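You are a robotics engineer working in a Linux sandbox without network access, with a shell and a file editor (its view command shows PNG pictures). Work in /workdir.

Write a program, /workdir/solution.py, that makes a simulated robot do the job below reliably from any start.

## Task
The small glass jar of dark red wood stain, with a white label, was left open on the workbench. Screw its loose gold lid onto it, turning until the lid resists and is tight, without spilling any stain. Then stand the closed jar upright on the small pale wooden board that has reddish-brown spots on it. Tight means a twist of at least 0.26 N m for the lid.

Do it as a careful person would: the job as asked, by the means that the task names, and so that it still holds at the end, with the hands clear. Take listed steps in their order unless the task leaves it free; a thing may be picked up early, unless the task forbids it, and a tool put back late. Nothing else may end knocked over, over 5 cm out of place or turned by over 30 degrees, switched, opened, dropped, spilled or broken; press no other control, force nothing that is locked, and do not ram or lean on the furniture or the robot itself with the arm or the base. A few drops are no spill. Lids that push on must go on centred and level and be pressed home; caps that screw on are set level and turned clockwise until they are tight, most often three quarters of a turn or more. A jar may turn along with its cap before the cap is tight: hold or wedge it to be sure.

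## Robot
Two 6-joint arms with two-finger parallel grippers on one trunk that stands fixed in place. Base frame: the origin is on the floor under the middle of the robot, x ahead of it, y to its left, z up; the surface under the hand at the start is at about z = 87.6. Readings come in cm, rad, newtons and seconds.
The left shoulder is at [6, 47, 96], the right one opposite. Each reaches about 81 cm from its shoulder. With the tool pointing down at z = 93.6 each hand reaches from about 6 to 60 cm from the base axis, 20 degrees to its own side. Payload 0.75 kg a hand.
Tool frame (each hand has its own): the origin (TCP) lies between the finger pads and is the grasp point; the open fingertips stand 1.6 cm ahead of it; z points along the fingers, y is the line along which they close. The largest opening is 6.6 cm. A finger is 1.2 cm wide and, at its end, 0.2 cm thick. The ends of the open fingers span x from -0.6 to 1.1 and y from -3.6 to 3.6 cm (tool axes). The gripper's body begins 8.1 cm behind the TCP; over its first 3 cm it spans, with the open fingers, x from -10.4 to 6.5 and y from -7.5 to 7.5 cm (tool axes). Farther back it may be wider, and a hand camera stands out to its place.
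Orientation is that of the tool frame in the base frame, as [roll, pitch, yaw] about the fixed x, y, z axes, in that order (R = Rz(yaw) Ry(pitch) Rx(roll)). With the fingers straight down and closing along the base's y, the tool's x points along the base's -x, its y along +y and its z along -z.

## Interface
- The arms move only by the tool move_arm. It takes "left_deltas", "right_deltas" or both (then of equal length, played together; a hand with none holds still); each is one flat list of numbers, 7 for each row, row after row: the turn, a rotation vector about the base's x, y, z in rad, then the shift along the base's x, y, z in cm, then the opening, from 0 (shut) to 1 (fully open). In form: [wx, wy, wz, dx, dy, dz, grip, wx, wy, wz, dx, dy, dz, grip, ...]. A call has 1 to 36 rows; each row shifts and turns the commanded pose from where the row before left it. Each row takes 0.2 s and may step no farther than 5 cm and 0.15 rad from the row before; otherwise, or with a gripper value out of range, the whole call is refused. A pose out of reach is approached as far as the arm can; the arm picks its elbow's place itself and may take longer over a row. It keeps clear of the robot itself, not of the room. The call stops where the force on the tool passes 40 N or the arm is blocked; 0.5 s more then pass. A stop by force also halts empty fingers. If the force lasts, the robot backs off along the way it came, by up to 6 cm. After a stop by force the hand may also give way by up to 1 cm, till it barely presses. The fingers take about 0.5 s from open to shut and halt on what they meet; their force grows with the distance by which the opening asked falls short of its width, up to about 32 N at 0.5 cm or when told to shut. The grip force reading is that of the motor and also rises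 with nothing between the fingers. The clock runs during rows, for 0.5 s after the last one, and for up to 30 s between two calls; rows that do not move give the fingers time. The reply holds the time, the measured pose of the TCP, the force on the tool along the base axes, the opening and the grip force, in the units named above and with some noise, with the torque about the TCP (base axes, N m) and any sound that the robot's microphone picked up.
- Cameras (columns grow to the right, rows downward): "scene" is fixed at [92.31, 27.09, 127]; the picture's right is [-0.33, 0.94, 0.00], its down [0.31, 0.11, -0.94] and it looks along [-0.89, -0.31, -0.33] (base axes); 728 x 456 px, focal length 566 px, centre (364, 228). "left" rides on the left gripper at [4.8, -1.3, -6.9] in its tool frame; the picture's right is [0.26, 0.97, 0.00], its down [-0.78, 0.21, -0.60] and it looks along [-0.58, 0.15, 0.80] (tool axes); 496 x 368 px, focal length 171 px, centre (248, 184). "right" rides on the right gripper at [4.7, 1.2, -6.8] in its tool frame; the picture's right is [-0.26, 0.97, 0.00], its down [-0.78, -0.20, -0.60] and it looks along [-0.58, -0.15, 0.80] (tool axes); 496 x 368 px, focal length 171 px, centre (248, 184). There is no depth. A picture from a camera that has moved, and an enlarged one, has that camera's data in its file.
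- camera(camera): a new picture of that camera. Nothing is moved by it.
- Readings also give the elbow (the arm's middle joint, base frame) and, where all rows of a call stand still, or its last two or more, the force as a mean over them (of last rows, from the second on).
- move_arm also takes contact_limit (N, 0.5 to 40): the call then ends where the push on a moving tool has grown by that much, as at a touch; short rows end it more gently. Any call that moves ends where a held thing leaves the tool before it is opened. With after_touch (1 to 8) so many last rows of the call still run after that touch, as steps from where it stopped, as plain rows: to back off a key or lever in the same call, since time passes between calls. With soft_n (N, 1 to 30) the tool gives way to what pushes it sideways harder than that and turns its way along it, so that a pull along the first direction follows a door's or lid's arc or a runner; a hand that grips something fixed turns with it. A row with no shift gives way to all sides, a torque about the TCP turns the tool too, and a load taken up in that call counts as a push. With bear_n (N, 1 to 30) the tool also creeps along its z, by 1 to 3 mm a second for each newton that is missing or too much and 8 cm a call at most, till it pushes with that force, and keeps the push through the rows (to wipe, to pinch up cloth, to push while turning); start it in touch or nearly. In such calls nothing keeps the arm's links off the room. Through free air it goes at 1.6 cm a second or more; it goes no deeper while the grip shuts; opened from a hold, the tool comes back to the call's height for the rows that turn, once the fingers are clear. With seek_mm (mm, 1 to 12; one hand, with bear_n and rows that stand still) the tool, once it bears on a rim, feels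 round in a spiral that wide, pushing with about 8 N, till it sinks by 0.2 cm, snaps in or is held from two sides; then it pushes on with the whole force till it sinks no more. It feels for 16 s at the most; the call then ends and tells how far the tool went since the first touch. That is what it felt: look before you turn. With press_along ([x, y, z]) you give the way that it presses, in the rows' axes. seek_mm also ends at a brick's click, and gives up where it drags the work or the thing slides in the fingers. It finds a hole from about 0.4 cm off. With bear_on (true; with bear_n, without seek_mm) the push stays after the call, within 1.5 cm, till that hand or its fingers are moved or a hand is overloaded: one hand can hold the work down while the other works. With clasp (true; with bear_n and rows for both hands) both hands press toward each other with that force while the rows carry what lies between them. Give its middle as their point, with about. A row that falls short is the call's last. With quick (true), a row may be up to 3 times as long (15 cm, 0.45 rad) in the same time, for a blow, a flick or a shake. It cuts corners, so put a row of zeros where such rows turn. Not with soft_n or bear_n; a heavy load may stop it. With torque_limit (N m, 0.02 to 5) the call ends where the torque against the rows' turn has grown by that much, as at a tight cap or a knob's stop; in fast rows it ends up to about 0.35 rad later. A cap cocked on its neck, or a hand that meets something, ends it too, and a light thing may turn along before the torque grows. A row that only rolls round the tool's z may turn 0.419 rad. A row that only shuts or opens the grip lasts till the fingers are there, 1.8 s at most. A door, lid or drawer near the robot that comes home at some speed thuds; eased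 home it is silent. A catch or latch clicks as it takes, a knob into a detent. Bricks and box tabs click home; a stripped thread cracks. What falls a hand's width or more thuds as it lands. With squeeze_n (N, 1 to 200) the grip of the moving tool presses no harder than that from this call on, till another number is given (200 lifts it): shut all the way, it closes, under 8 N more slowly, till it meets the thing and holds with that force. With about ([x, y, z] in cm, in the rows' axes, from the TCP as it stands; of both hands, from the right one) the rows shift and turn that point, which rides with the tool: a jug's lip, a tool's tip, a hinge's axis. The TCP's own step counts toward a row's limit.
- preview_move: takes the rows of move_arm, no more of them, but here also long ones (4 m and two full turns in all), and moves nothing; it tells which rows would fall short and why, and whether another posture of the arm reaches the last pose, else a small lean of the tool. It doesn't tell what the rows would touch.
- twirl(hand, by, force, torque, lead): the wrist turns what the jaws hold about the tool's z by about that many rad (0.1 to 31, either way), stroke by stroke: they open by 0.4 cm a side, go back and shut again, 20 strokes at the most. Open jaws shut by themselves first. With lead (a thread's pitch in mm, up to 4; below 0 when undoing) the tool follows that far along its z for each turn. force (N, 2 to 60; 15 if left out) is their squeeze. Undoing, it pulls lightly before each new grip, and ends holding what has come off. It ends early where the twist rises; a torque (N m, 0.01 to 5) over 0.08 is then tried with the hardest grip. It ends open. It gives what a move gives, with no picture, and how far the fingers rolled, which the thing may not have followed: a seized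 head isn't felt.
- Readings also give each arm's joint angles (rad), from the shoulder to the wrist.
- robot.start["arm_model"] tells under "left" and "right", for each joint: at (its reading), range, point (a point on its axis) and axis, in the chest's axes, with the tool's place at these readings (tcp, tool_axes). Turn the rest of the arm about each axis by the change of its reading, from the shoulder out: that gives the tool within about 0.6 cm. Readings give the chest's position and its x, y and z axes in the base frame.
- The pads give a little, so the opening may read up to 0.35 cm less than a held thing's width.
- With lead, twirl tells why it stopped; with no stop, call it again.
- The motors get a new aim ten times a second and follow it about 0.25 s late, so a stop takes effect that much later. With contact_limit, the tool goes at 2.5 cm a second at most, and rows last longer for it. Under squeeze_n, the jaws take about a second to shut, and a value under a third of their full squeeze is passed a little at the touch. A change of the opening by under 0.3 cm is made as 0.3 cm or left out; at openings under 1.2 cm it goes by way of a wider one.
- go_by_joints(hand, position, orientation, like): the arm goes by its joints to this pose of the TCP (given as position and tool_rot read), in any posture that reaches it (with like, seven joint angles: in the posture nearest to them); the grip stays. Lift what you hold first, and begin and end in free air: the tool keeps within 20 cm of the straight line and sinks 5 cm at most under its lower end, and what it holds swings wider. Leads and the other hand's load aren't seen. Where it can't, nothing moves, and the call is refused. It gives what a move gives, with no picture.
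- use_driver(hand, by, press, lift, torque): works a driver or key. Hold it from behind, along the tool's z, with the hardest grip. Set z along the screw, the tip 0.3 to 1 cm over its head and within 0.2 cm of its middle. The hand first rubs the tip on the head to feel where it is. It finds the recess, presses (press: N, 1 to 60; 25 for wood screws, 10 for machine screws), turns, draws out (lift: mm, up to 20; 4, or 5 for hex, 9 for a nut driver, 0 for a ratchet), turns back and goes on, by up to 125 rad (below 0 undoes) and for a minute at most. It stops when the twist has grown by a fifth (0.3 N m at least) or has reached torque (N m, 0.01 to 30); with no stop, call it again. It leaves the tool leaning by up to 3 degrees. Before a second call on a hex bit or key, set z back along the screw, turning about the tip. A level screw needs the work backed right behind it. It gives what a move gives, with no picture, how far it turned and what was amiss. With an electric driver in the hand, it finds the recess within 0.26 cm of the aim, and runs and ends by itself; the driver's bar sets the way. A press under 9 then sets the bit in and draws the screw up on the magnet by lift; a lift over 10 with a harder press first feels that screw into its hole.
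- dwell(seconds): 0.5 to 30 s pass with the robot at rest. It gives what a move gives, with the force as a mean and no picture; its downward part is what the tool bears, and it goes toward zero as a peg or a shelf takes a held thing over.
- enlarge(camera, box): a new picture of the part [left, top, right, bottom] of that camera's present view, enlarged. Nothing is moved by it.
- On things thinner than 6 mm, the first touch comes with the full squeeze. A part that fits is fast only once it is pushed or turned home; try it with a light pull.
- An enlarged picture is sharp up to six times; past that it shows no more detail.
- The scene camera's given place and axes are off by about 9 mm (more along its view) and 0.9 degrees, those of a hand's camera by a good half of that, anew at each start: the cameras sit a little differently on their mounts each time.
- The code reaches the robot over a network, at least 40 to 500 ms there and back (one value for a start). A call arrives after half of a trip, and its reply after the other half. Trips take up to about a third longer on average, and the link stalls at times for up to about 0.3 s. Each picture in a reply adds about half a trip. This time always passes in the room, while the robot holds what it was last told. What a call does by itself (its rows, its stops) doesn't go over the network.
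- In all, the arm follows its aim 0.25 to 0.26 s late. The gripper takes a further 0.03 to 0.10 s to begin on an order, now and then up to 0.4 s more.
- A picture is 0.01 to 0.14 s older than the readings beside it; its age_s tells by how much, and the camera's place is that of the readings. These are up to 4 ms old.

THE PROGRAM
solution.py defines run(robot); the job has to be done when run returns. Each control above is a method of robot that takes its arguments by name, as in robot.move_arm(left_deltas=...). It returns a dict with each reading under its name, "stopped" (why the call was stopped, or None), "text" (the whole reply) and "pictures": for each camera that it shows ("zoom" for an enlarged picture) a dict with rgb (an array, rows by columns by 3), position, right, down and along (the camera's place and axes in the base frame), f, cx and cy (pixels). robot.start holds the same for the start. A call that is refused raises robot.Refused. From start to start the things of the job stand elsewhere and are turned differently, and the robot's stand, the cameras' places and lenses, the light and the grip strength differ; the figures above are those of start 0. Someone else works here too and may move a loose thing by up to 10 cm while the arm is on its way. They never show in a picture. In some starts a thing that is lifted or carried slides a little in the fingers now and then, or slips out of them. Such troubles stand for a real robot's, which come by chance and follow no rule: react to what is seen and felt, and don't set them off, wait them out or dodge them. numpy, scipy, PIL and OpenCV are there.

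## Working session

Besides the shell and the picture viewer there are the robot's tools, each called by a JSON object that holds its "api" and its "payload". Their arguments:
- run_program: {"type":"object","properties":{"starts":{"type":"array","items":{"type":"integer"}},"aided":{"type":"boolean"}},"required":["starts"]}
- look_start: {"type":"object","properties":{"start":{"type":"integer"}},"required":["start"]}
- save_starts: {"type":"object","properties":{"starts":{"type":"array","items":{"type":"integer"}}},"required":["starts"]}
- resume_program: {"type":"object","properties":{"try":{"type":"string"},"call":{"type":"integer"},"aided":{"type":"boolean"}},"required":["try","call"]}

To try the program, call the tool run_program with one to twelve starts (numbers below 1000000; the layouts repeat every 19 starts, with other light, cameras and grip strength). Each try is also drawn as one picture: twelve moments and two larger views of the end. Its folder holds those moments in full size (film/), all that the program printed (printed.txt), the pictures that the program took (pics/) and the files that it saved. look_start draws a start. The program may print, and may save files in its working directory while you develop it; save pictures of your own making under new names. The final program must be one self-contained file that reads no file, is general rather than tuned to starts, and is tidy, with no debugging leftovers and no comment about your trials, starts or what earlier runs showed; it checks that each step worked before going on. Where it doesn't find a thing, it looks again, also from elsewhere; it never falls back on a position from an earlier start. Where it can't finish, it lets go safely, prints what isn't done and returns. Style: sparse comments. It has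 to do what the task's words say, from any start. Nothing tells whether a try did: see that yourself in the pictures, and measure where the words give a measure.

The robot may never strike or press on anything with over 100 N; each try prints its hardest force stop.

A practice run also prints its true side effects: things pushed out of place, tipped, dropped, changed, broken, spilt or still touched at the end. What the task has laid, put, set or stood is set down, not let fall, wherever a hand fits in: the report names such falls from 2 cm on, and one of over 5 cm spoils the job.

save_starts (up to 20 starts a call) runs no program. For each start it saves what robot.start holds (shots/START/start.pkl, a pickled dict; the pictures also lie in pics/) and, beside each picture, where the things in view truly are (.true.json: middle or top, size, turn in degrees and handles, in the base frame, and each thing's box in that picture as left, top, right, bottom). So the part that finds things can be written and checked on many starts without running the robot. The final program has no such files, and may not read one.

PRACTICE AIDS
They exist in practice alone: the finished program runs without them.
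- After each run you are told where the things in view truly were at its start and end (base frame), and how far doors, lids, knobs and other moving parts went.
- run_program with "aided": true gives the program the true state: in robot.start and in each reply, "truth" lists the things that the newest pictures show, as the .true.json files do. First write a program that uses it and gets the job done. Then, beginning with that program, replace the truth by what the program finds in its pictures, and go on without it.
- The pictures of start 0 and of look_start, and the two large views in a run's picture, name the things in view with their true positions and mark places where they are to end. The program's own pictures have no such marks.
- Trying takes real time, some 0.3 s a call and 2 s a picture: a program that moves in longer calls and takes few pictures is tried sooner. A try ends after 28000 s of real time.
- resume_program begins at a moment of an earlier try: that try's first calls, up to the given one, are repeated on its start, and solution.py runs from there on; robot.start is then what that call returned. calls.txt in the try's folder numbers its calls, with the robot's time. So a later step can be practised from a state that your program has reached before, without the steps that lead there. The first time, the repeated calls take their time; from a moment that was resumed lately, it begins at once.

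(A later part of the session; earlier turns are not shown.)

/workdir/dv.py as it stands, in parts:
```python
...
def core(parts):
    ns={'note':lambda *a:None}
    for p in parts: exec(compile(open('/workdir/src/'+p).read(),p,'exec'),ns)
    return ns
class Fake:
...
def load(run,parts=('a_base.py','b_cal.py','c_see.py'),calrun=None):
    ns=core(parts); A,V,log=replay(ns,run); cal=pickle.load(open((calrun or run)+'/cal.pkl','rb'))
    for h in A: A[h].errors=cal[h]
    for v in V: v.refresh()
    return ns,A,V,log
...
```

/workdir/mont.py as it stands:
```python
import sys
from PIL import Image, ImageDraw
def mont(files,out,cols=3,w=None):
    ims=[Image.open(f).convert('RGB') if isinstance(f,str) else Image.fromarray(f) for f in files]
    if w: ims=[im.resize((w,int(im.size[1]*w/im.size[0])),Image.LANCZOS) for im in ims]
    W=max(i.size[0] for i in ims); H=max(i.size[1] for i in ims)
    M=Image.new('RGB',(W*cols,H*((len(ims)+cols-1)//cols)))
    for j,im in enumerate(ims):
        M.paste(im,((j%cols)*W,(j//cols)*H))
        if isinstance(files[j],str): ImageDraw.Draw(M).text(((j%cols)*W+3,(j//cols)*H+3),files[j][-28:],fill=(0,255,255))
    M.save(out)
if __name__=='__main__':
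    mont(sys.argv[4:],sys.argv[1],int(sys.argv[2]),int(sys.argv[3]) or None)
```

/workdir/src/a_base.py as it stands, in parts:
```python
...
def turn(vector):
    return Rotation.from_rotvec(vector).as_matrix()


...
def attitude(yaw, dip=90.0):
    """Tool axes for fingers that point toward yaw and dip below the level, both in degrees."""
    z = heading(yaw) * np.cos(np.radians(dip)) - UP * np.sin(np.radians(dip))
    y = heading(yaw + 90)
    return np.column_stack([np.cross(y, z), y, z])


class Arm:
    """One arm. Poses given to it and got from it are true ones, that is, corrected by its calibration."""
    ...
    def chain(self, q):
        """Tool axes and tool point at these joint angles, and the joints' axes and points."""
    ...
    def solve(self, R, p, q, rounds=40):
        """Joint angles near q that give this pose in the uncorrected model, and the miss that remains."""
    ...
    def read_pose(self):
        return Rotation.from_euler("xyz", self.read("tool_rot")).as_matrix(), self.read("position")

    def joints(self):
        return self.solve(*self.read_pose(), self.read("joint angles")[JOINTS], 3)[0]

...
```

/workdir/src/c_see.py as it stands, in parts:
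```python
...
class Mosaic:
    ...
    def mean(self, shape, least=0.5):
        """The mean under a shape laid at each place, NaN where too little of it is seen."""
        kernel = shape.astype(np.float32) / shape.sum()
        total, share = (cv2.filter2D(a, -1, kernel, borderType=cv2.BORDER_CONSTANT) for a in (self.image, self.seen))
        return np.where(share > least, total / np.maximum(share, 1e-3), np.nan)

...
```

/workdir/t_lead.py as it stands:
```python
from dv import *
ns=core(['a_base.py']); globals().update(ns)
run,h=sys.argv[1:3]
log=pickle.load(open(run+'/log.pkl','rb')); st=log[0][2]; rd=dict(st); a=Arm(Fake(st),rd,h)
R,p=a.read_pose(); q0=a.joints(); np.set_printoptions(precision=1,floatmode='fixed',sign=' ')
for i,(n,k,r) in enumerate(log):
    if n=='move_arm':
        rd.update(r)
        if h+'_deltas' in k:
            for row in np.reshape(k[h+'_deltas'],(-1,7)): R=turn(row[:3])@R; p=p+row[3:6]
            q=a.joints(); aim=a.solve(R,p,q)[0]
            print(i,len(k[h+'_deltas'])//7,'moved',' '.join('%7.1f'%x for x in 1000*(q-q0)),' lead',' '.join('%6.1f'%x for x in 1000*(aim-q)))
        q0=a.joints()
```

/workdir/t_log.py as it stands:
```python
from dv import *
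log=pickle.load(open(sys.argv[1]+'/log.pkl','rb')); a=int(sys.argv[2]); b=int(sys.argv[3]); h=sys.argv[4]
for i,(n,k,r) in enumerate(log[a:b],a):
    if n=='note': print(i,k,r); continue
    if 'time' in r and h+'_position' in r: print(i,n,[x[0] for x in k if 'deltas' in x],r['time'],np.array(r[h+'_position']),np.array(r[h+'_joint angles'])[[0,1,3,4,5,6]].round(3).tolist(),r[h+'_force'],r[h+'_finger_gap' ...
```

```bash
cd /workdir; export OMP_NUM_THREADS=1; python3 t_lead.py runs/011_start1 right | sed -n '19,34p'; python3 t_log.py runs/011_start0 104 119 left | cut -c1-170; ls runs/011_start0/pics/*.png | tail -8 | xargs -n1 basename | tr '\n' ' '; python3 mont.py /tmp/m.png 4 400 $(ls runs/011_start0/pics/*.png | tail -n 7 | head -5) $(ls runs/011_start1/pics/*zoom.png | tail -n 5 | sed -n '1,2p;4p')
```

```text
63 5 moved     4.7    -0.9    22.7    -8.3   -33.2     3.7  lead    7.9   -4.6  -14.8   -8.3   10.8   13.7
64 3 moved     0.1     0.6    15.0     1.3   -11.0     7.6  lead    5.2   -5.8   -9.5   -4.0    5.4   12.6
65 3 moved     0.3    -0.3    17.1    -0.0   -19.7     1.0  lead    4.9   -5.9   -3.5   -6.0    1.5    3.4
66 10 moved     0.7    -3.9    57.9    -2.2   -56.2    -0.9  lead    4.2   17.2   -5.2   -3.7    0.7    4.0
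68 18 moved    12.5    25.5   -38.5   -31.1    42.4  1577.8  lead   -6.1    5.8   10.1   22.1  -15.0   -0.9
70 4 moved    -0.2    -0.1     1.2     0.7    -1.8    -0.1  lead   -5.9    5.9    8.9   21.4  -13.3   -0.8
71 13 moved   -13.3   -20.1    35.5    35.3   -37.5 -1573.2  lead    2.3  -22.3  -14.1   -6.6    8.5    1.1
72 2 moved    -0.5     0.1   -12.0    -4.2     8.9    -5.4  lead    5.3   -5.6  -13.6   -6.7    5.4    3.7
74 4 moved     0.2    -0.9    -0.2    -1.4    -0.3     0.3  lead    5.1   -4.8  -13.4   -5.3    5.8    3.4
75 2 moved    -0.6    -1.1     2.1     1.4    -2.4    -0.7  lead    5.8   -5.2    1.0   -5.9   -2.2    7.9
76 18 moved    14.2    13.1   -18.0   -29.8    31.5  1579.0  lead   -5.6   -5.4   -2.1   17.0   -9.4    2.6
78 4 moved    -0.3     2.2    -5.0    -4.8     4.1     6.6  lead   -5.4   -7.6    2.9   21.9  -13.4   -4.0
79 13 moved   -12.9   -13.2    36.4    39.5   -47.5 -1583.5  lead    2.0  -22.3  -13.4   -5.8   10.2    3.2
80 2 moved    -1.6    -2.2     1.6     0.7     1.3     0.3  lead    3.6   -3.4  -26.4  -10.8   17.3    2.8
81 2 moved     1.2     1.0   -22.2    -5.6    16.9    -1.9  lead    7.5   -4.1  -14.7   -8.2    7.7    4.5
82 2 moved     0.5    -0.4    20.0    -0.1   -13.9     1.2  lead    4.5   -4.0  -13.1   -2.3    8.0   10.5
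106 move_arm ['l'] 160.0 [30.16 -4.24 93.69] [1.368, 0.492, 1.838, -1.97, 0.815, 2.318] [0.6, -3.6, -9.8] 5.88 32.2 None
107 move_arm ['l'] 161.0 [30.26 -4.06 93.95] [1.368, 0.487, 1.841, -1.972, 0.824, 2.321] [2.8, -16.1, -10.3] 5.88 32.4 None
109 move_arm ['l'] 164.7 [33.78 12.   95.12] [1.241, 0.206, 2.299, -2.007, 0.97, 2.485] [4.4, -13.1, -4.0] 5.0 31.7 None
110 move_arm ['l'] 166.1 [33.85 12.12 95.05] [1.237, 0.211, 2.306, -2.025, 0.983, 2.51] [-0.9, 2.5, 11.7] 5.0 32.0 None
111 move_arm ['l'] 167.0 [33.9  11.95 95.  ] [1.241, 0.222, 2.297, -2.018, 0.993, 2.499] [-5.2, 13.0, 17.1] 5.0 31.8 None
112 move_arm ['l'] 168.2 [33.92 11.92 94.96] [1.239, 0.222, 2.297, -2.025, 0.99, 2.503] [-2.6, 2.5, 22.5] 5.0 32.0 None
113 move_arm ['l'] 169.2 [33.94 11.92 94.93] [1.239, 0.222, 2.297, -2.025, 0.988, 2.508] [-0.6, 0.3, 27.9] 5.0 32.0 None
114 move_arm ['l'] 170.1 [33.96 11.92 94.92] [1.236, 0.216, 2.297, -2.023, 0.974, 2.51] [-0.9, 0.2, 29.8] 5.0 31.9 None
116 move_arm ['l'] 171.8 [33.18 12.53 91.25] [1.239, 0.262, 2.32, -1.991, 0.92, 2.569] [0.9, -0.7, 3.8] 6.59 0.1 None
117 move_arm ['l'] 173.2 [31.15 13.67 91.14] [1.278, 0.187, 2.361, -1.868, 0.857, 2.513] [4.6, -10.9, -9.3] 6.59 0.0 None
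118 move_arm ['l'] 174.9 [ 28.5   14.05 101.49] [1.382, -0.106, 2.328, -1.609, 0.925, 2.112] [2.8, 0.7, -8.0] 6.59 0.2 None
117_right.png 123_zoom.png 124_scene.png 127_left.png 135_left.png 143_zoom.png 144_left.png 145_scene.png 
```

View /tmp/m.png

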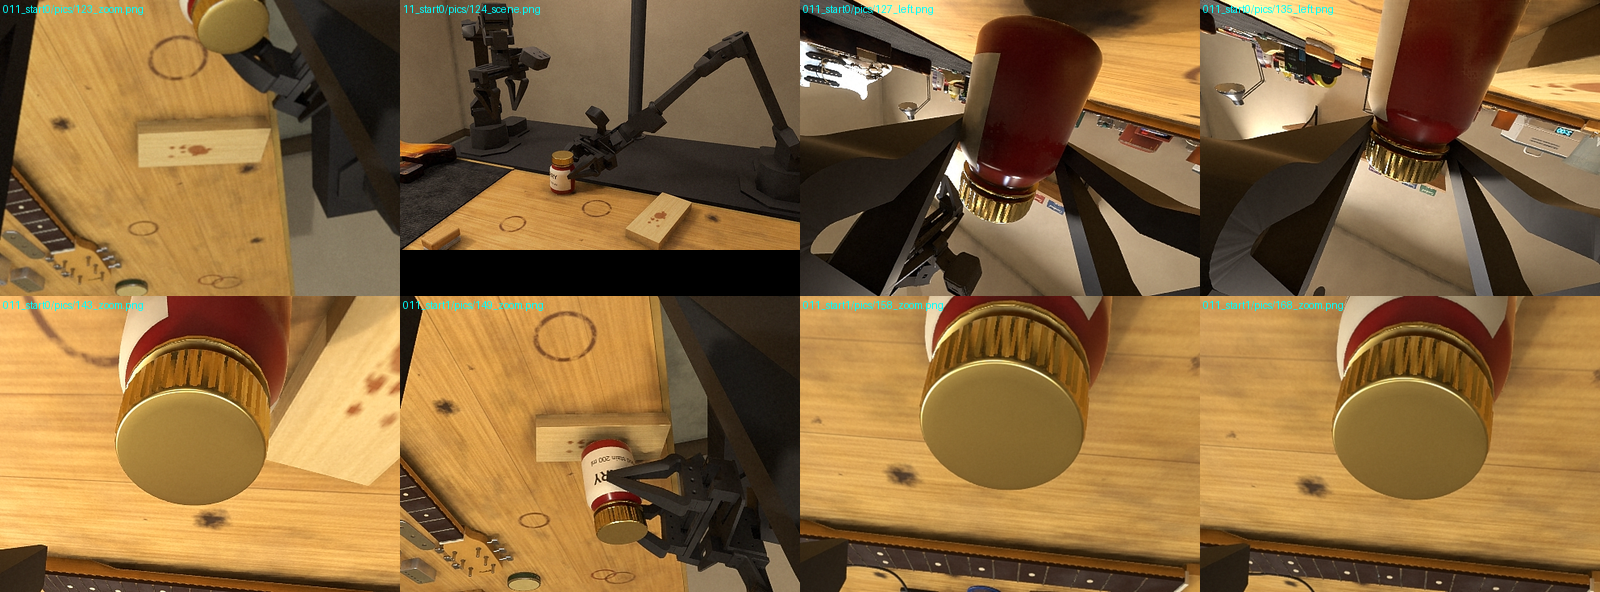

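```bash
cd /workdir; export OMP_NUM_THREADS=1; cat > t_sag.py <<'E'
from dv import *
ns=core(['a_base.py']); globals().update(ns)
np.set_printoptions(precision=2,suppress=True,linewidth=200)
def data(run,h):
    log=pickle.load(open(run+'/log.pkl','rb')); st=log[0][2]; rd=dict(st); a=Arm(Fake(st),rd,h)
    R0,p0=a.read_pose(); R,p=np.eye(3),np.zeros(3); q0=a.joints(); out=[]
    for i,(n,k,r) in enumerate(log):
        if n=='move_arm':
            rd.update(r)
            if h+'_deltas' in k:
                if r['stopped']: break
                D=np.reshape(k[h+'_deltas'],(-1,7))
                for row in D: R=turn(row[:3])@R; p=p+row[3:6]
                q=a.joints()
                if D[0,6]>0.5 and np.abs(D[:,:6]).sum()>0:
                    Rq,pq,(ax,pt)=a.chain(q); g=np.array([0,0,-1.])
                    F=np.array([[ax[j]@np.cross(v,g) for v in (pq-pt[j],Rq[:,0],Rq[:,1],Rq[:,2],(pt[4]-pt[j])*(j<3),(pt[2]-pt[j])*(j<2))] for j in range(6)])
                    J=np.c_[ax,np.cross(ax,pq-pt)].T
                    out.append((q,R@R0,p+p0,R,F,np.where(abs(q-q0)>.004,np.sign(q-q0),0),J,a.solve(R@R0,p+p0,q)[0]-q))
            q0=a.joints()
    return out
for run in sys.argv[1:]:
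  for h in('right','left'):
    D=data(run,h); F=np.array([d[4] for d in D]); S=np.array([d[5] for d in D]); L=np.array([d[7] for d in D])*1000
    M=np.array([np.linalg.inv(d[6])@np.block([[d[3],np.zeros((3,3))],[np.zeros((3,3)),np.eye(3)]]) for d in D])*1000
    def res(x):
        c=x[:6]; w=np.r_[x[6],1,x[7:11]]; b=x[11:17]
        return np.r_[((L+M@x[17:]-c*(F@w)-b*S)*np.abs(S)/[1,3,2,1,1,1]).ravel(),x[17:]/[.01,.01,.01,.5,.5,.5],x[:6]/50,(x[5]-x[4])/2,x[6:11]/[.3,.3,3,.1,.1]]
    r=least_squares(res,np.r_[0,1,3,20,20,20,np.zeros(5),np.zeros(12)],loss='soft_l1',f_scale=2); x=r.x; e=r.fun[:6*len(D)].reshape(-1,6)*[1,3,2,1,1,1]
    print(run[-10:],h[0],len(D),'c',x[:6].round(1),'m,y,z,w,e',x[6:11].round(3),'b',x[11:17].round(1),'off',np.degrees(x[17:20]).round(1),x[20:].round(1),'rms',np.sqrt((e**2).sum(0)/np.abs(S).sum(0)).round(1))
E
python3 t_sag.py runs/011_start0 runs/011_start1 runs/007_start0 runs/005_start2 runs/005_start3
```

```text
011_start0 r 16 c [ 0.   0.8 -0.1 -1.2  6.   6.5] m,y,z,w,e [-0.53 -0.72 -1.91 -0.   -0.05] b [ 1.9 19.1  4.3  2.2  1.   2.6] off [ 1.1 -0.6 -0. ] [-0.3 -0.2  0.7] rms [1.9 7.9 4.9 1.7 2.7 2.6]
011_start0 l 14 c [ 0.   4.7 -1.1  3.3  7.8 -3.5] m,y,z,w,e [-0.1  -1.    1.62 -0.05  0.07] b [ 4.1 14.1  6.4  5.7  6.8  6.1] off [-0.8 -0.6  0. ] [-0.2  0.3  0.5] rms [1.8 4.7 6.2 4.2 2.2 4.5]
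011_start1 r 21 c [  0.    7.6 -12.3   8.7   9.3   9.1] m,y,z,w,e [-0.03  0.46 -2.34  0.05 -0.21] b [ 1.7 20.4  5.5  0.5  2.7  3.6] off [ 0.8 -1.   0.1] [ 0.2 -0.2  0.8] rms [1.8 3.9 4.4 1.6 4.4 3.7]
011_start1 l 23 c [0.  3.5 4.9 1.5 3.6 5.5] m,y,z,w,e [-0.07 -1.56 -0.21 -0.   -0.11] b [ 3.1 16.7  8.2  8.1  3.2  6.8] off [-0.7 -1.2 -0.1] [-0.2 -0.   1. ] rms [4.1 6.2 6.9 4.7 5.  8. ]
007_start0 r 19 c [ 0.   0.8  0.2  1.8  0.2 -0.9] m,y,z,w,e [-0.59 -0.1  -2.21 -0.   -0.03] b [ 2.3 18.5  4.9  0.7  1.7  1.7] off [ 1.  -0.6  0.1] [-0.2 -0.3  0.9] rms [ 1.5 10.3  3.9  1.8  4.1  2.7]
007_start0 l 15 c [ 0.  -3.6  1.4  6.   4.3 12.4] m,y,z,w,e [ 0.12  0.55 -5.11  0.11 -0.05] b [ 2.9 14.7  7.9 -0.1  3.1  4.1] off [-0.7 -0.7  0.1] [-0.3  0.4  0.5] rms [2.5 8.3 2.5 4.6 4.3 5.2]
005_start2 r 6 c [ 0.   2.1  2.4 -1.9 -9.7 -9.5] m,y,z,w,e [-0.15 -0.15 -0.33 -0.01 -0.06] b [ 1.6 16.8  5.3  2.7  4.3  2.6] off [ 0.9 -0.4  0.1] [ 0.  -0.2  0.7] rms [1.2 2.  2.4 1.3 1.8 1.1]
005_start2 l 6 c [ 0.   3.8  0.9 10.1  6.3  6.1] m,y,z,w,e [-0.08  0.03 -0.02 -0.01 -0.03] b [ 1.  16.5  8.6 -1.1  4.9  3.6] off [-1.2 -0.8 -0.1] [-0.1  0.1  0.8] rms [1.9 1.2 1.8 0.3 0.8 2.8]
005_start3 r 6 c [ 0.   5.6  3.3 11.3  6.2  6.2] m,y,z,w,e [ 0.04  0.47  4.39 -0.08 -0.14] b [ 2.3 19.6 13.6  3.7  3.6  4.2] off [ 0.7 -1.1 -0.1] [ 0.  -0.2  0.7] rms [1.1 3.6 5.2 1.6 3.3 2.4]
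005_start3 l 6 c [  0.   24.4 -59.9   0.1  38.2  38.2] m,y,z,w,e [ 0.01  0.09 -0.1   0.   -0.06] b [ 2.9 17.3  3.3  4.1  5.2  4.2] off [-1.2 -0.7 -0.2] [-0.1  0.1  0.1] rms [2.2 1.9 3.  0.5 0.9 1.5]
```

```bash
cd /workdir; export OMP_NUM_THREADS=1; cat > t_sag2.py <<'E'
from dv import *
ns=core(['a_base.py']); globals().update(ns)
np.set_printoptions(precision=2,suppress=True,linewidth=200)
def data(run,h):
    log=pickle.load(open(run+'/log.pkl','rb')); st=log[0][2]; rd=dict(st); a=Arm(Fake(st),rd,h)
    R,p=attitude(0),a.read_pose()[1]; q0=a.joints(); out=[]
    for i,(n,k,r) in enumerate(log):
        if n=='move_arm':
            rd.update(r)
            if h+'_deltas' in k:
                if r['stopped']: break
                D=np.reshape(k[h+'_deltas'],(-1,7)); z0=R[:,2]; m0=a.chain(q0)[0][:,2]
                for row in D: R=turn(row[:3])@R; p=p+row[3:6]
                q=a.joints()
                if 'torque_limit' in k: print('stroke: cmd z change',np.degrees(R[:2,2]-z0[:2]),'measured',np.degrees(a.chain(q)[0][:2,2]-m0[:2]),'cmd-meas',np.degrees(z0-m0)[:2])
                if D[0,6]>0.5 and np.abs(D[:,:6]).sum()>0:
                    Rq,pq,(ax,pt)=a.chain(q); g=np.array([0,0,-1.])
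                    F=np.array([[ax[j]@np.cross(v,g) for v in (pq-pt[j],Rq[:,0],Rq[:,2],(pt[4]-pt[j])*(j<3),(pt[2]-pt[j])*(j<2))] for j in range(6)])
                    J=np.c_[ax,np.cross(ax,pq-pt)].T
                    out.append((q,F,np.where(abs(q-q0)>.004,np.sign(q-q0),0),np.linalg.inv(J)[:,3:],a.solve(R,p,q)[0]-q))
            q0=a.joints()
    return out
sets=[data(run,h) for run in sys.argv[1:] for h in('right','left')]
F,S,M,L=(np.array([d[k] for D in sets for d in D]) for k in (1,2,3,4)); I=np.array([i for i,D in enumerate(sets) for d in D]); L=L*1000; M=M*1000
def res(x):
    c=x[:6]; w=np.r_[x[6:9],1,x[9]]; b=x[10:16]; off=x[16:].reshape(-1,3)
    return np.r_[((L+np.einsum('nij,nj->ni',M,off[I])-c*(F@w)-b*S)*np.abs(S)/[1,3,2,1,1,1]).ravel(),x[16:]/.7,x[:6]/50,x[6:10]/10]
r=least_squares(res,np.r_[0,-.3,-.5,-1,-1,-1,.5,0,-5,0,np.zeros(6+3*len(sets))],loss='soft_l1',f_scale=2); x=r.x; e=r.fun[:6*len(L)].reshape(-1,6)*[1,3,2,1,1,1]
print(len(L),'c',x[:6].round(3),'m,x,z,e',x[6:10].round(3),'b',x[10:16].round(1),'rms',np.sqrt((e**2).sum(0)/np.abs(S).sum(0)).round(1)); print(x[16:].reshape(-1,6))
print('mean sag',(x[:6]*(F@np.r_[x[6:9],1,x[9]])).mean(0),'sd',(x[:6]*(F@np.r_[x[6:9],1,x[9]])).std(0))
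E
python3 t_sag2.py runs/011_start0 runs/011_start1 runs/007_start0 runs/005_start2 runs/005_start3
```

```text
stroke: cmd z change [-0.04 -2.22] measured [ 1.18 -2.19] cmd-meas [1.55 1.64]
stroke: cmd z change [-0.05 -2.22] measured [ 0.64 -2.9 ] cmd-meas [0.97 0.74]
stroke: cmd z change [ 0.3  -1.73] measured [ 0.61 -2.4 ] cmd-meas [-0.18 -0.09]
stroke: cmd z change [ 0.41 -1.69] measured [ 0.62 -2.21] cmd-meas [0.52 0.77]
132 c [  0.    -0.25  -0.02   0.46  -1.49 -21.  ] m,x,z,e [0.11 1.87 3.61 1.58] b [ 3.3 17.8  6.4  0.8  2.6  3.4] rms [3.5 7.2 6.5 6.6 4.9 5.8]
[[-0.29 -0.36  0.64 -0.1   0.3   0.4 ]
 [ 0.01 -0.33  0.58 -0.25  0.21  0.49]
 [-0.17 -0.46  0.64 -0.21  0.35  0.44]
 [ 0.   -0.29  0.42  0.04  0.3   0.68]
 [-0.13 -0.2   0.44 -0.01  0.39  0.65]]
mean sag [  0.   -17.62  -0.76  -0.12   1.57  -0.  ] sd [0.   4.24 0.06 0.81 2.08 1.46]
```

```bash
cd /workdir; export OMP_NUM_THREADS=1; cat > t_sag3.py <<'E'
from dv import *
ns=core(['a_base.py']); globals().update(ns)
np.set_printoptions(precision=2,suppress=True,linewidth=200)
def data(run,h):
    log=pickle.load(open(run+'/log.pkl','rb')); st=log[0][2]; rd=dict(st); a=Arm(Fake(st),rd,h)
    R,p=a.read_pose(); R0=R; q0=a.joints(); out=[]; J0=None
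    for i,(n,k,r) in enumerate([('',{},{})]+log):
        if n=='move_arm' or i==0:
            rd.update(r)
            if h+'_deltas' in k or i==0:
                if r.get('stopped'): break
                D=np.reshape(k.get(h+'_deltas',[0]*7),(-1,7))
                for row in D: R=turn(row[:3])@R; p=p+row[3:6]
                q=a.joints()
                Rq,pq,(ax,pt)=a.chain(q); g=np.array([0,0,-1.]); J=np.c_[ax,np.cross(ax,pq-pt)].T
                if i==0: J0=J
                if D[0,6]>0.5 and np.abs(D[:,:6]).sum()>0:
                    F=np.array([[ax[j]@np.cross(v,g) for v in (pq-pt[j],Rq[:,0],Rq[:,2],(pt[4]-pt[j])*(j<3),(pt[2]-pt[j])*(j<2))] for j in range(6)])
                    B=np.eye(6); B[:3,:3]=R@R0.T
                    out.append((q,F,np.where(abs(q-q0)>.004,np.sign(q-q0),0),np.linalg.inv(J)@B@J0,a.solve(R,p,q)[0]-q))
            q0=a.joints()
    return out
sets=[data(run,h) for run in sys.argv[1:] for h in('right','left')]
F,S,M,L=(np.array([d[k] for D in sets for d in D]) for k in (1,2,3,4)); I=np.array([i for i,D in enumerate(sets) for d in D]); L=L*1000
for mode in('none','const','grav'):
  def res(x):
    b=x[:6]; off=x[6:12]; c=x[12:18]; w=np.r_[x[18:21],1,x[21]]
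    sag={'none':0,'const':c,'grav':c*(F@w)}[mode]
    return np.r_[((L+M@off-sag-b*S)*np.abs(S)/[1,3,2,1,1,1]).ravel(),x[6:12]/50,x[12:18]/20,x[18:]/10]
  r=least_squares(res,np.r_[np.zeros(12),0,-.3,-.5,-1,-1,-1,.5,0,-5,0],loss='soft_l1',f_scale=2); x=r.x; e=r.fun[:6*len(L)].reshape(-1,6)*[1,3,2,1,1,1]
  print(mode,len(L),'b',x[:6].round(1),'initial lead',x[6:12].round(1),'c',x[12:18].round(3),'m,x,z,e',x[18:].round(3),'rms',np.sqrt((e**2).sum(0)/np.abs(S).sum(0)).round(1))
  if mode=='grav': s=x[12:18]*(F@np.r_[x[18:21],1,x[21]]); print('sag',s.mean(0),s.std(0))
E
python3 t_sag3.py runs/011_start0 runs/011_start1 runs/007_start0 runs/005_start2 runs/005_start3
```

```text
none 132 b [2.3 7.9 5.9 2.4 2.7 3.6] initial lead [  0.8 -15.4   0.7   0.9  -2.5   0.6] c [0. 0. 0. 0. 0. 0.] m,x,z,e [0. 0. 0. 0.] rms [ 3.7 18.5  8.7  5.5  5.8  6.7]
const 132 b [ 2.2 15.6  7.1  3.   2.9  3.6] initial lead [  2.9 -15.6  -5.    0.2   0.8  93.6] c [  1.8  -19.19  -5.38  -0.04   0.94  92.17] m,x,z,e [0. 0. 0. 0.] rms [3.4 8.5 7.5 5.  5.3 6.6]
grav 132 b [ 2.2 17.3  7.1  2.5  2.7  3.9] initial lead [  1.9 -17.1  -2.7  -1.3  -1.    0. ] c [ 0.   -0.23 -0.07 -0.59 -0.46  9.35] m,x,z,e [ 0.8  -2.07 -1.67  0.67] rms [3.6 7.7 7.6 5.3 5.3 6.7]
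sag [  0.   -20.79  -3.91  -1.83  -0.08  -0.  ] [0.   3.48 0.29 1.82 2.12 0.72]
```

```bash
cd /workdir; ls; wc -l src/*.py; cat src/a_base.py
```

```text
ba.py
ba2.py
bl.py
build.sh
devlib.py
dv.py
exp.py
fing.py
fit1.py
fit2.py
meas.py
mont.py
pics
runs
shots
solution.py
src
start0
t_cal.py
t_cal2.py
t_col.py
t_lead.py
t_log.py
t_nom.py
t_reach.py
t_sag.py
t_sag2.py
t_sag3.py
t_see.py
t_see2.py
t_see3.py
t_tip.py
  248 src/a_base.py
  156 src/b_cal.py
  147 src/c_see.py
  359 src/d_job.py
   25 src/dev_rec.py
   19 src/e_bl.py
   48 src/e_m1.py
   27 src/e_m2.py
   19 src/e_m3.py
   21 src/e_m4.py
   16 src/e_survey.py
   20 src/z_dev.py
 1105 total
"""Screw the lid onto the stain jar and stand the jar on the spotted board.

The left hand holds the jar from the side, the right hand turns the lid from above. Both arms are first
calibrated against the grain of the bench top. Lengths are in cm, angles in rad unless marked as degrees.
"""
import itertools

import cv2
import numpy as np
from scipy.ndimage import map_coordinates
from scipy.optimize import least_squares
from scipy.spatial.transform import Rotation

BENCH = 87.6
JAR_R, JAR_H, NECK_R = 2.97, 8.8, 2.24
LID_R, LID_H = 2.55, 1.5
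BOARD_L, BOARD_W, BOARD_H = 16.0, 7.0, 2.0
TIP = 1.6
UP = np.array([0.0, 0.0, 1.0])
JOINTS = [0, 1, 3, 4, 5, 6]
BACKLASH = np.array([0.0026, 0.017, 0.006, 0.0022, 0.0026, 0.0035])


class Trouble(Exception):
    """A step that could not be done."""


def turn(vector):
    return Rotation.from_rotvec(vector).as_matrix()


def rotvec(matrix):
    return Rotation.from_matrix(matrix).as_rotvec()


def norm(vector):
    return float(np.linalg.norm(vector))


def heading(yaw):
    return np.array([np.cos(np.radians(yaw)), np.sin(np.radians(yaw)), 0.0])


def at(xy, height):
    return np.array([xy[0], xy[1], BENCH + height])


def attitude(yaw, dip=90.0):
    """Tool axes for fingers that point toward yaw and dip below the level, both in degrees."""
    z = heading(yaw) * np.cos(np.radians(dip)) - UP * np.sin(np.radians(dip))
    y = heading(yaw + 90)
    return np.column_stack([np.cross(y, z), y, z])


class Arm:
    """One arm. Poses given to it and got from it are true ones, that is, corrected by its calibration."""

    def __init__(self, robot, readings, side):
        self.robot, self.readings, self.side = robot, readings, side
        model = robot.start["arm_model"][side]
        chest, axes = np.array(robot.start["chest position"]), np.array(robot.start["chest axes"])
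        self.axes = np.array(model["axis"])[JOINTS] @ axes
        self.axes /= np.linalg.norm(self.axes, axis=1, keepdims=True)
        self.points = np.array(model["point"])[JOINTS] @ axes + chest
        self.zero = np.array(model["at"])[JOINTS]
        self.range = np.array(model["range"])[JOINTS]
        self.tool = turn(rotvec((np.array(model["tool_axes"]) @ axes).T)), np.array(model["tcp"]) @ axes + chest
        self.shoulder = self.points[1]
        self.errors = np.zeros(15)  # joint offsets, base shift, camera turn, camera shift
        self.aim = self.joints()  # the joint angles last commanded
        self.grip = 1.0
        self.mount = View(robot.start["pictures"][side], self).mount

    def chain(self, q):
        """Tool axes and tool point at these joint angles, and the joints' axes and points."""
        R, t, axes, points = np.eye(3), np.zeros(3), [], []
        for axis, point, step in zip(self.axes, self.points, turn(self.axes * (q - self.zero)[:, None])):
            axes.append(R @ axis)
            points.append(R @ point + t)
            R, t = R @ step, t + R @ (point - step @ point)
        return R @ self.tool[0], R @ self.tool[1] + t, (np.array(axes), np.array(points))

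    def solve(self, R, p, q, rounds=40):
        """Joint angles near q that give this pose in the uncorrected model, and the miss that remains."""
        weight = np.array([20, 20, 20, 1, 1, 1])
        for _ in range(rounds):
            R0, p0, (axes, points) = self.chain(q)
            miss = np.r_[rotvec(R @ R0.T), p - p0] * weight
            J = (np.c_[axes, np.cross(axes, p0 - points)] * weight).T
            if norm(miss) < 0.003:
                break
            step = np.linalg.solve(J.T @ J + 0.5 * np.eye(6), J.T @ miss)
            q = q + step * min(1.0, 0.3 / (np.abs(step).max() + 1e-9))
        return q, norm(miss)

    def read(self, name):
        return np.array(self.readings[f"{self.side}_{name}"])

    def read_pose(self):
        return Rotation.from_euler("xyz", self.read("tool_rot")).as_matrix(), self.read("position")

    def joints(self):
        return self.solve(*self.read_pose(), self.read("joint angles")[JOINTS], 3)[0]

    def true_pose(self, q, errors=None):
        errors = self.errors if errors is None else errors
        R, p, _ = self.chain(q + errors[:6])
        return R, p + errors[6:9]

    def pose(self):
        return self.true_pose(self.joints())

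    def joints_for(self, R, p, seed=None):
        """Joint angles for a true pose, or None if it is out of reach."""
        seed = self.joints() if seed is None else seed
        q, miss = self.solve(R, p - self.errors[6:9], seed + self.errors[:6])
        q = q - self.errors[:6]
        inside = np.all(q > self.range[:, 0] + 0.03) and np.all(q < self.range[:, 1] - 0.03)
        return q if miss < 0.1 and inside else None

    def rows(self, rows, **options):
        reply = self.robot.move_arm(**{f"{self.side}_deltas": [float(v) for v in np.ravel(rows)]}, **options)
        self.readings.update(reply)
        if reply["stopped"]:
            note("stopped", self.side, reply["stopped"][:110])
            self.aim = self.joints()
        return reply

    def rest(self, count=2):
        return [[0, 0, 0, 0, 0, 0, self.grip]] * count

    def set_grip(self, grip, squeeze=200):
        self.grip = grip
        self.rows(self.rest(4), squeeze_n=squeeze)

    def holds(self, radius):
        return self.grip == 0 and -0.5 < self.read("finger_gap") - 2 * radius < 0.2

    def command(self, aim, speed=2.5, **options):
        """Take the commanded pose straight to that of these joint angles. Tells whether it got there."""
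        (R0, p0, _), (R1, p1, _) = self.chain(self.aim), self.chain(aim)
        step = np.r_[rotvec(R1 @ R0.T), p1 - p0]
        count = int(np.ceil(max(norm(step[:3]) / min(0.14, 0.06 * speed), norm(step[3:]) / speed, 1)))
        for first in range(0, count, 34):
            rows = [[*step / count, self.grip]] * min(34, count - first)
            if self.rows(rows + self.rest(first + 34 >= count), **options)["stopped"]:
                return False
        self.aim = aim
        return True

    def move(self, R, p, speed=2.5, free=True, **options):
        """One straight move, with each joint's backlash taken up. Unless free, it may end against something."""
        start, goal = self.joints(), self.joints_for(R, p)
        if goal is None:
            raise Trouble(f"the {self.side} hand cannot reach {np.round(p, 1)}")
        R1, p1 = self.true_pose(start)
        before = self.solve(turn(0.1 * rotvec(R1 @ R.T)) @ R, p + 0.1 * (p1 - p) - self.errors[6:9], goal, 8)[0]
        way = goal - (before - self.errors[:6] if norm(p - p1) > 3 else start)
        lead = np.sign(way) * BACKLASH * (np.abs(way) > 0.2 * BACKLASH)
        if not self.command(goal + lead, speed, **options):
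            return False
        if free:
            now = self.joints()
            followed = ((now - start) * np.sign(lead) > 0.003) & (speed < 1.5)
            self.aim = now + np.where(followed, lead, np.clip(self.aim - now, -1.5 * BACKLASH, 1.5 * BACKLASH))
        return True

    def go(self, R, p, within=0.4, speed=2.5, **options):
        """Move, then correct until the tool is that near to the pose."""
        for _ in range(6):
            if not self.move(R, p, speed, **options):
                return False
            R0, p0 = self.pose()
            note("   go", self.side, p0 - p, np.degrees(rotvec(R0 @ R.T)))
            if norm((p - p0) * [1, 1, 0.5]) < within and norm(rotvec(R @ R0.T)) < 0.012 + 0.05 * within:
                break
            speed = min(speed, 1.0)
        return True

    def look(self):
        return View(self.robot.camera(camera=self.side)["pictures"][self.side], self)

    def look_at(self, point, radius):
        """An enlarged picture of the space around a point."""
        R, p = self.pose()
        spot = (R.T @ (point - p) - self.mount[1] - self.errors[12:]) @ self.mount[0]
        box = zoom_box(self.robot.start["pictures"][self.side], spot, radius)
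        return View(self.robot.enlarge(camera=self.side, box=box)["pictures"]["zoom"], self)


def zoom_box(picture, spot, radius):
    size = np.array(picture["rgb"].shape[1::-1])
    middle = spot[:2] / max(spot[2], 1) * picture["f"] + [picture["cx"], picture["cy"]]
    half = size / size[1] * np.clip(picture["f"] * radius * norm(spot) / max(spot[2], 1) ** 2, 30, size[1] / 2)
    middle = np.clip(middle, half, size - half)
    return [int(v) for v in np.r_[middle - half, middle + half]]


class View:
    """A picture with the pose of its camera."""

    def __init__(self, picture, owner):
        self.rgb = np.asarray(picture["rgb"], np.float32)
        self.f, self.centre = picture["f"], np.array([picture["cx"], picture["cy"]]) - 0.5
        self.given_R = turn(rotvec(np.column_stack([picture[k] for k in ("right", "down", "along")])))
        self.given_t = np.array(picture["position"], float)
        self.owner = owner
        self.on_arm = isinstance(owner, Arm)
        if self.on_arm:
            self.q = owner.joints()
            self.gap = float(owner.read("finger_gap"))
            self.tool = R, p = owner.chain(self.q)[:2]
            self.mount = R.T @ self.given_R, R.T @ (self.given_t - p)
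        self.refresh()

    def pose(self, errors):
        if not self.on_arm:
            return turn(errors[:3]) @ self.given_R, self.given_t + errors[3:]
        R, p = self.owner.true_pose(self.q, errors)
        return R @ turn(errors[9:12]) @ self.mount[0], p + R @ (self.mount[1] + errors[12:])

    def refresh(self):
        self.R, self.t = self.pose(self.owner.errors)

    def project(self, points):
        local = (points - self.t) @ self.R
        return local[..., :2] / np.maximum(local[..., 2:], 0.01) * self.f + self.centre

    def shows(self, pixels, margin=2):
        return np.all((pixels > margin) & (pixels < np.array(self.rgb.shape[1::-1]) - 1 - margin), axis=-1)


class SceneCamera:
    def __init__(self, robot):
        self.robot, self.errors = robot, np.zeros(6)

    def look(self):
        return View(self.robot.camera(camera="scene")["pictures"]["scene"], self)


def sample(image, pixels):
    """The image's values at any array of pixel places."""
    where = [pixels[..., 1], pixels[..., 0]]
    if image.ndim == 2:
        return map_coordinates(image, where, order=1, mode="nearest")
    return np.stack([sample(image[..., k], pixels) for k in range(image.shape[2])], -1)
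```

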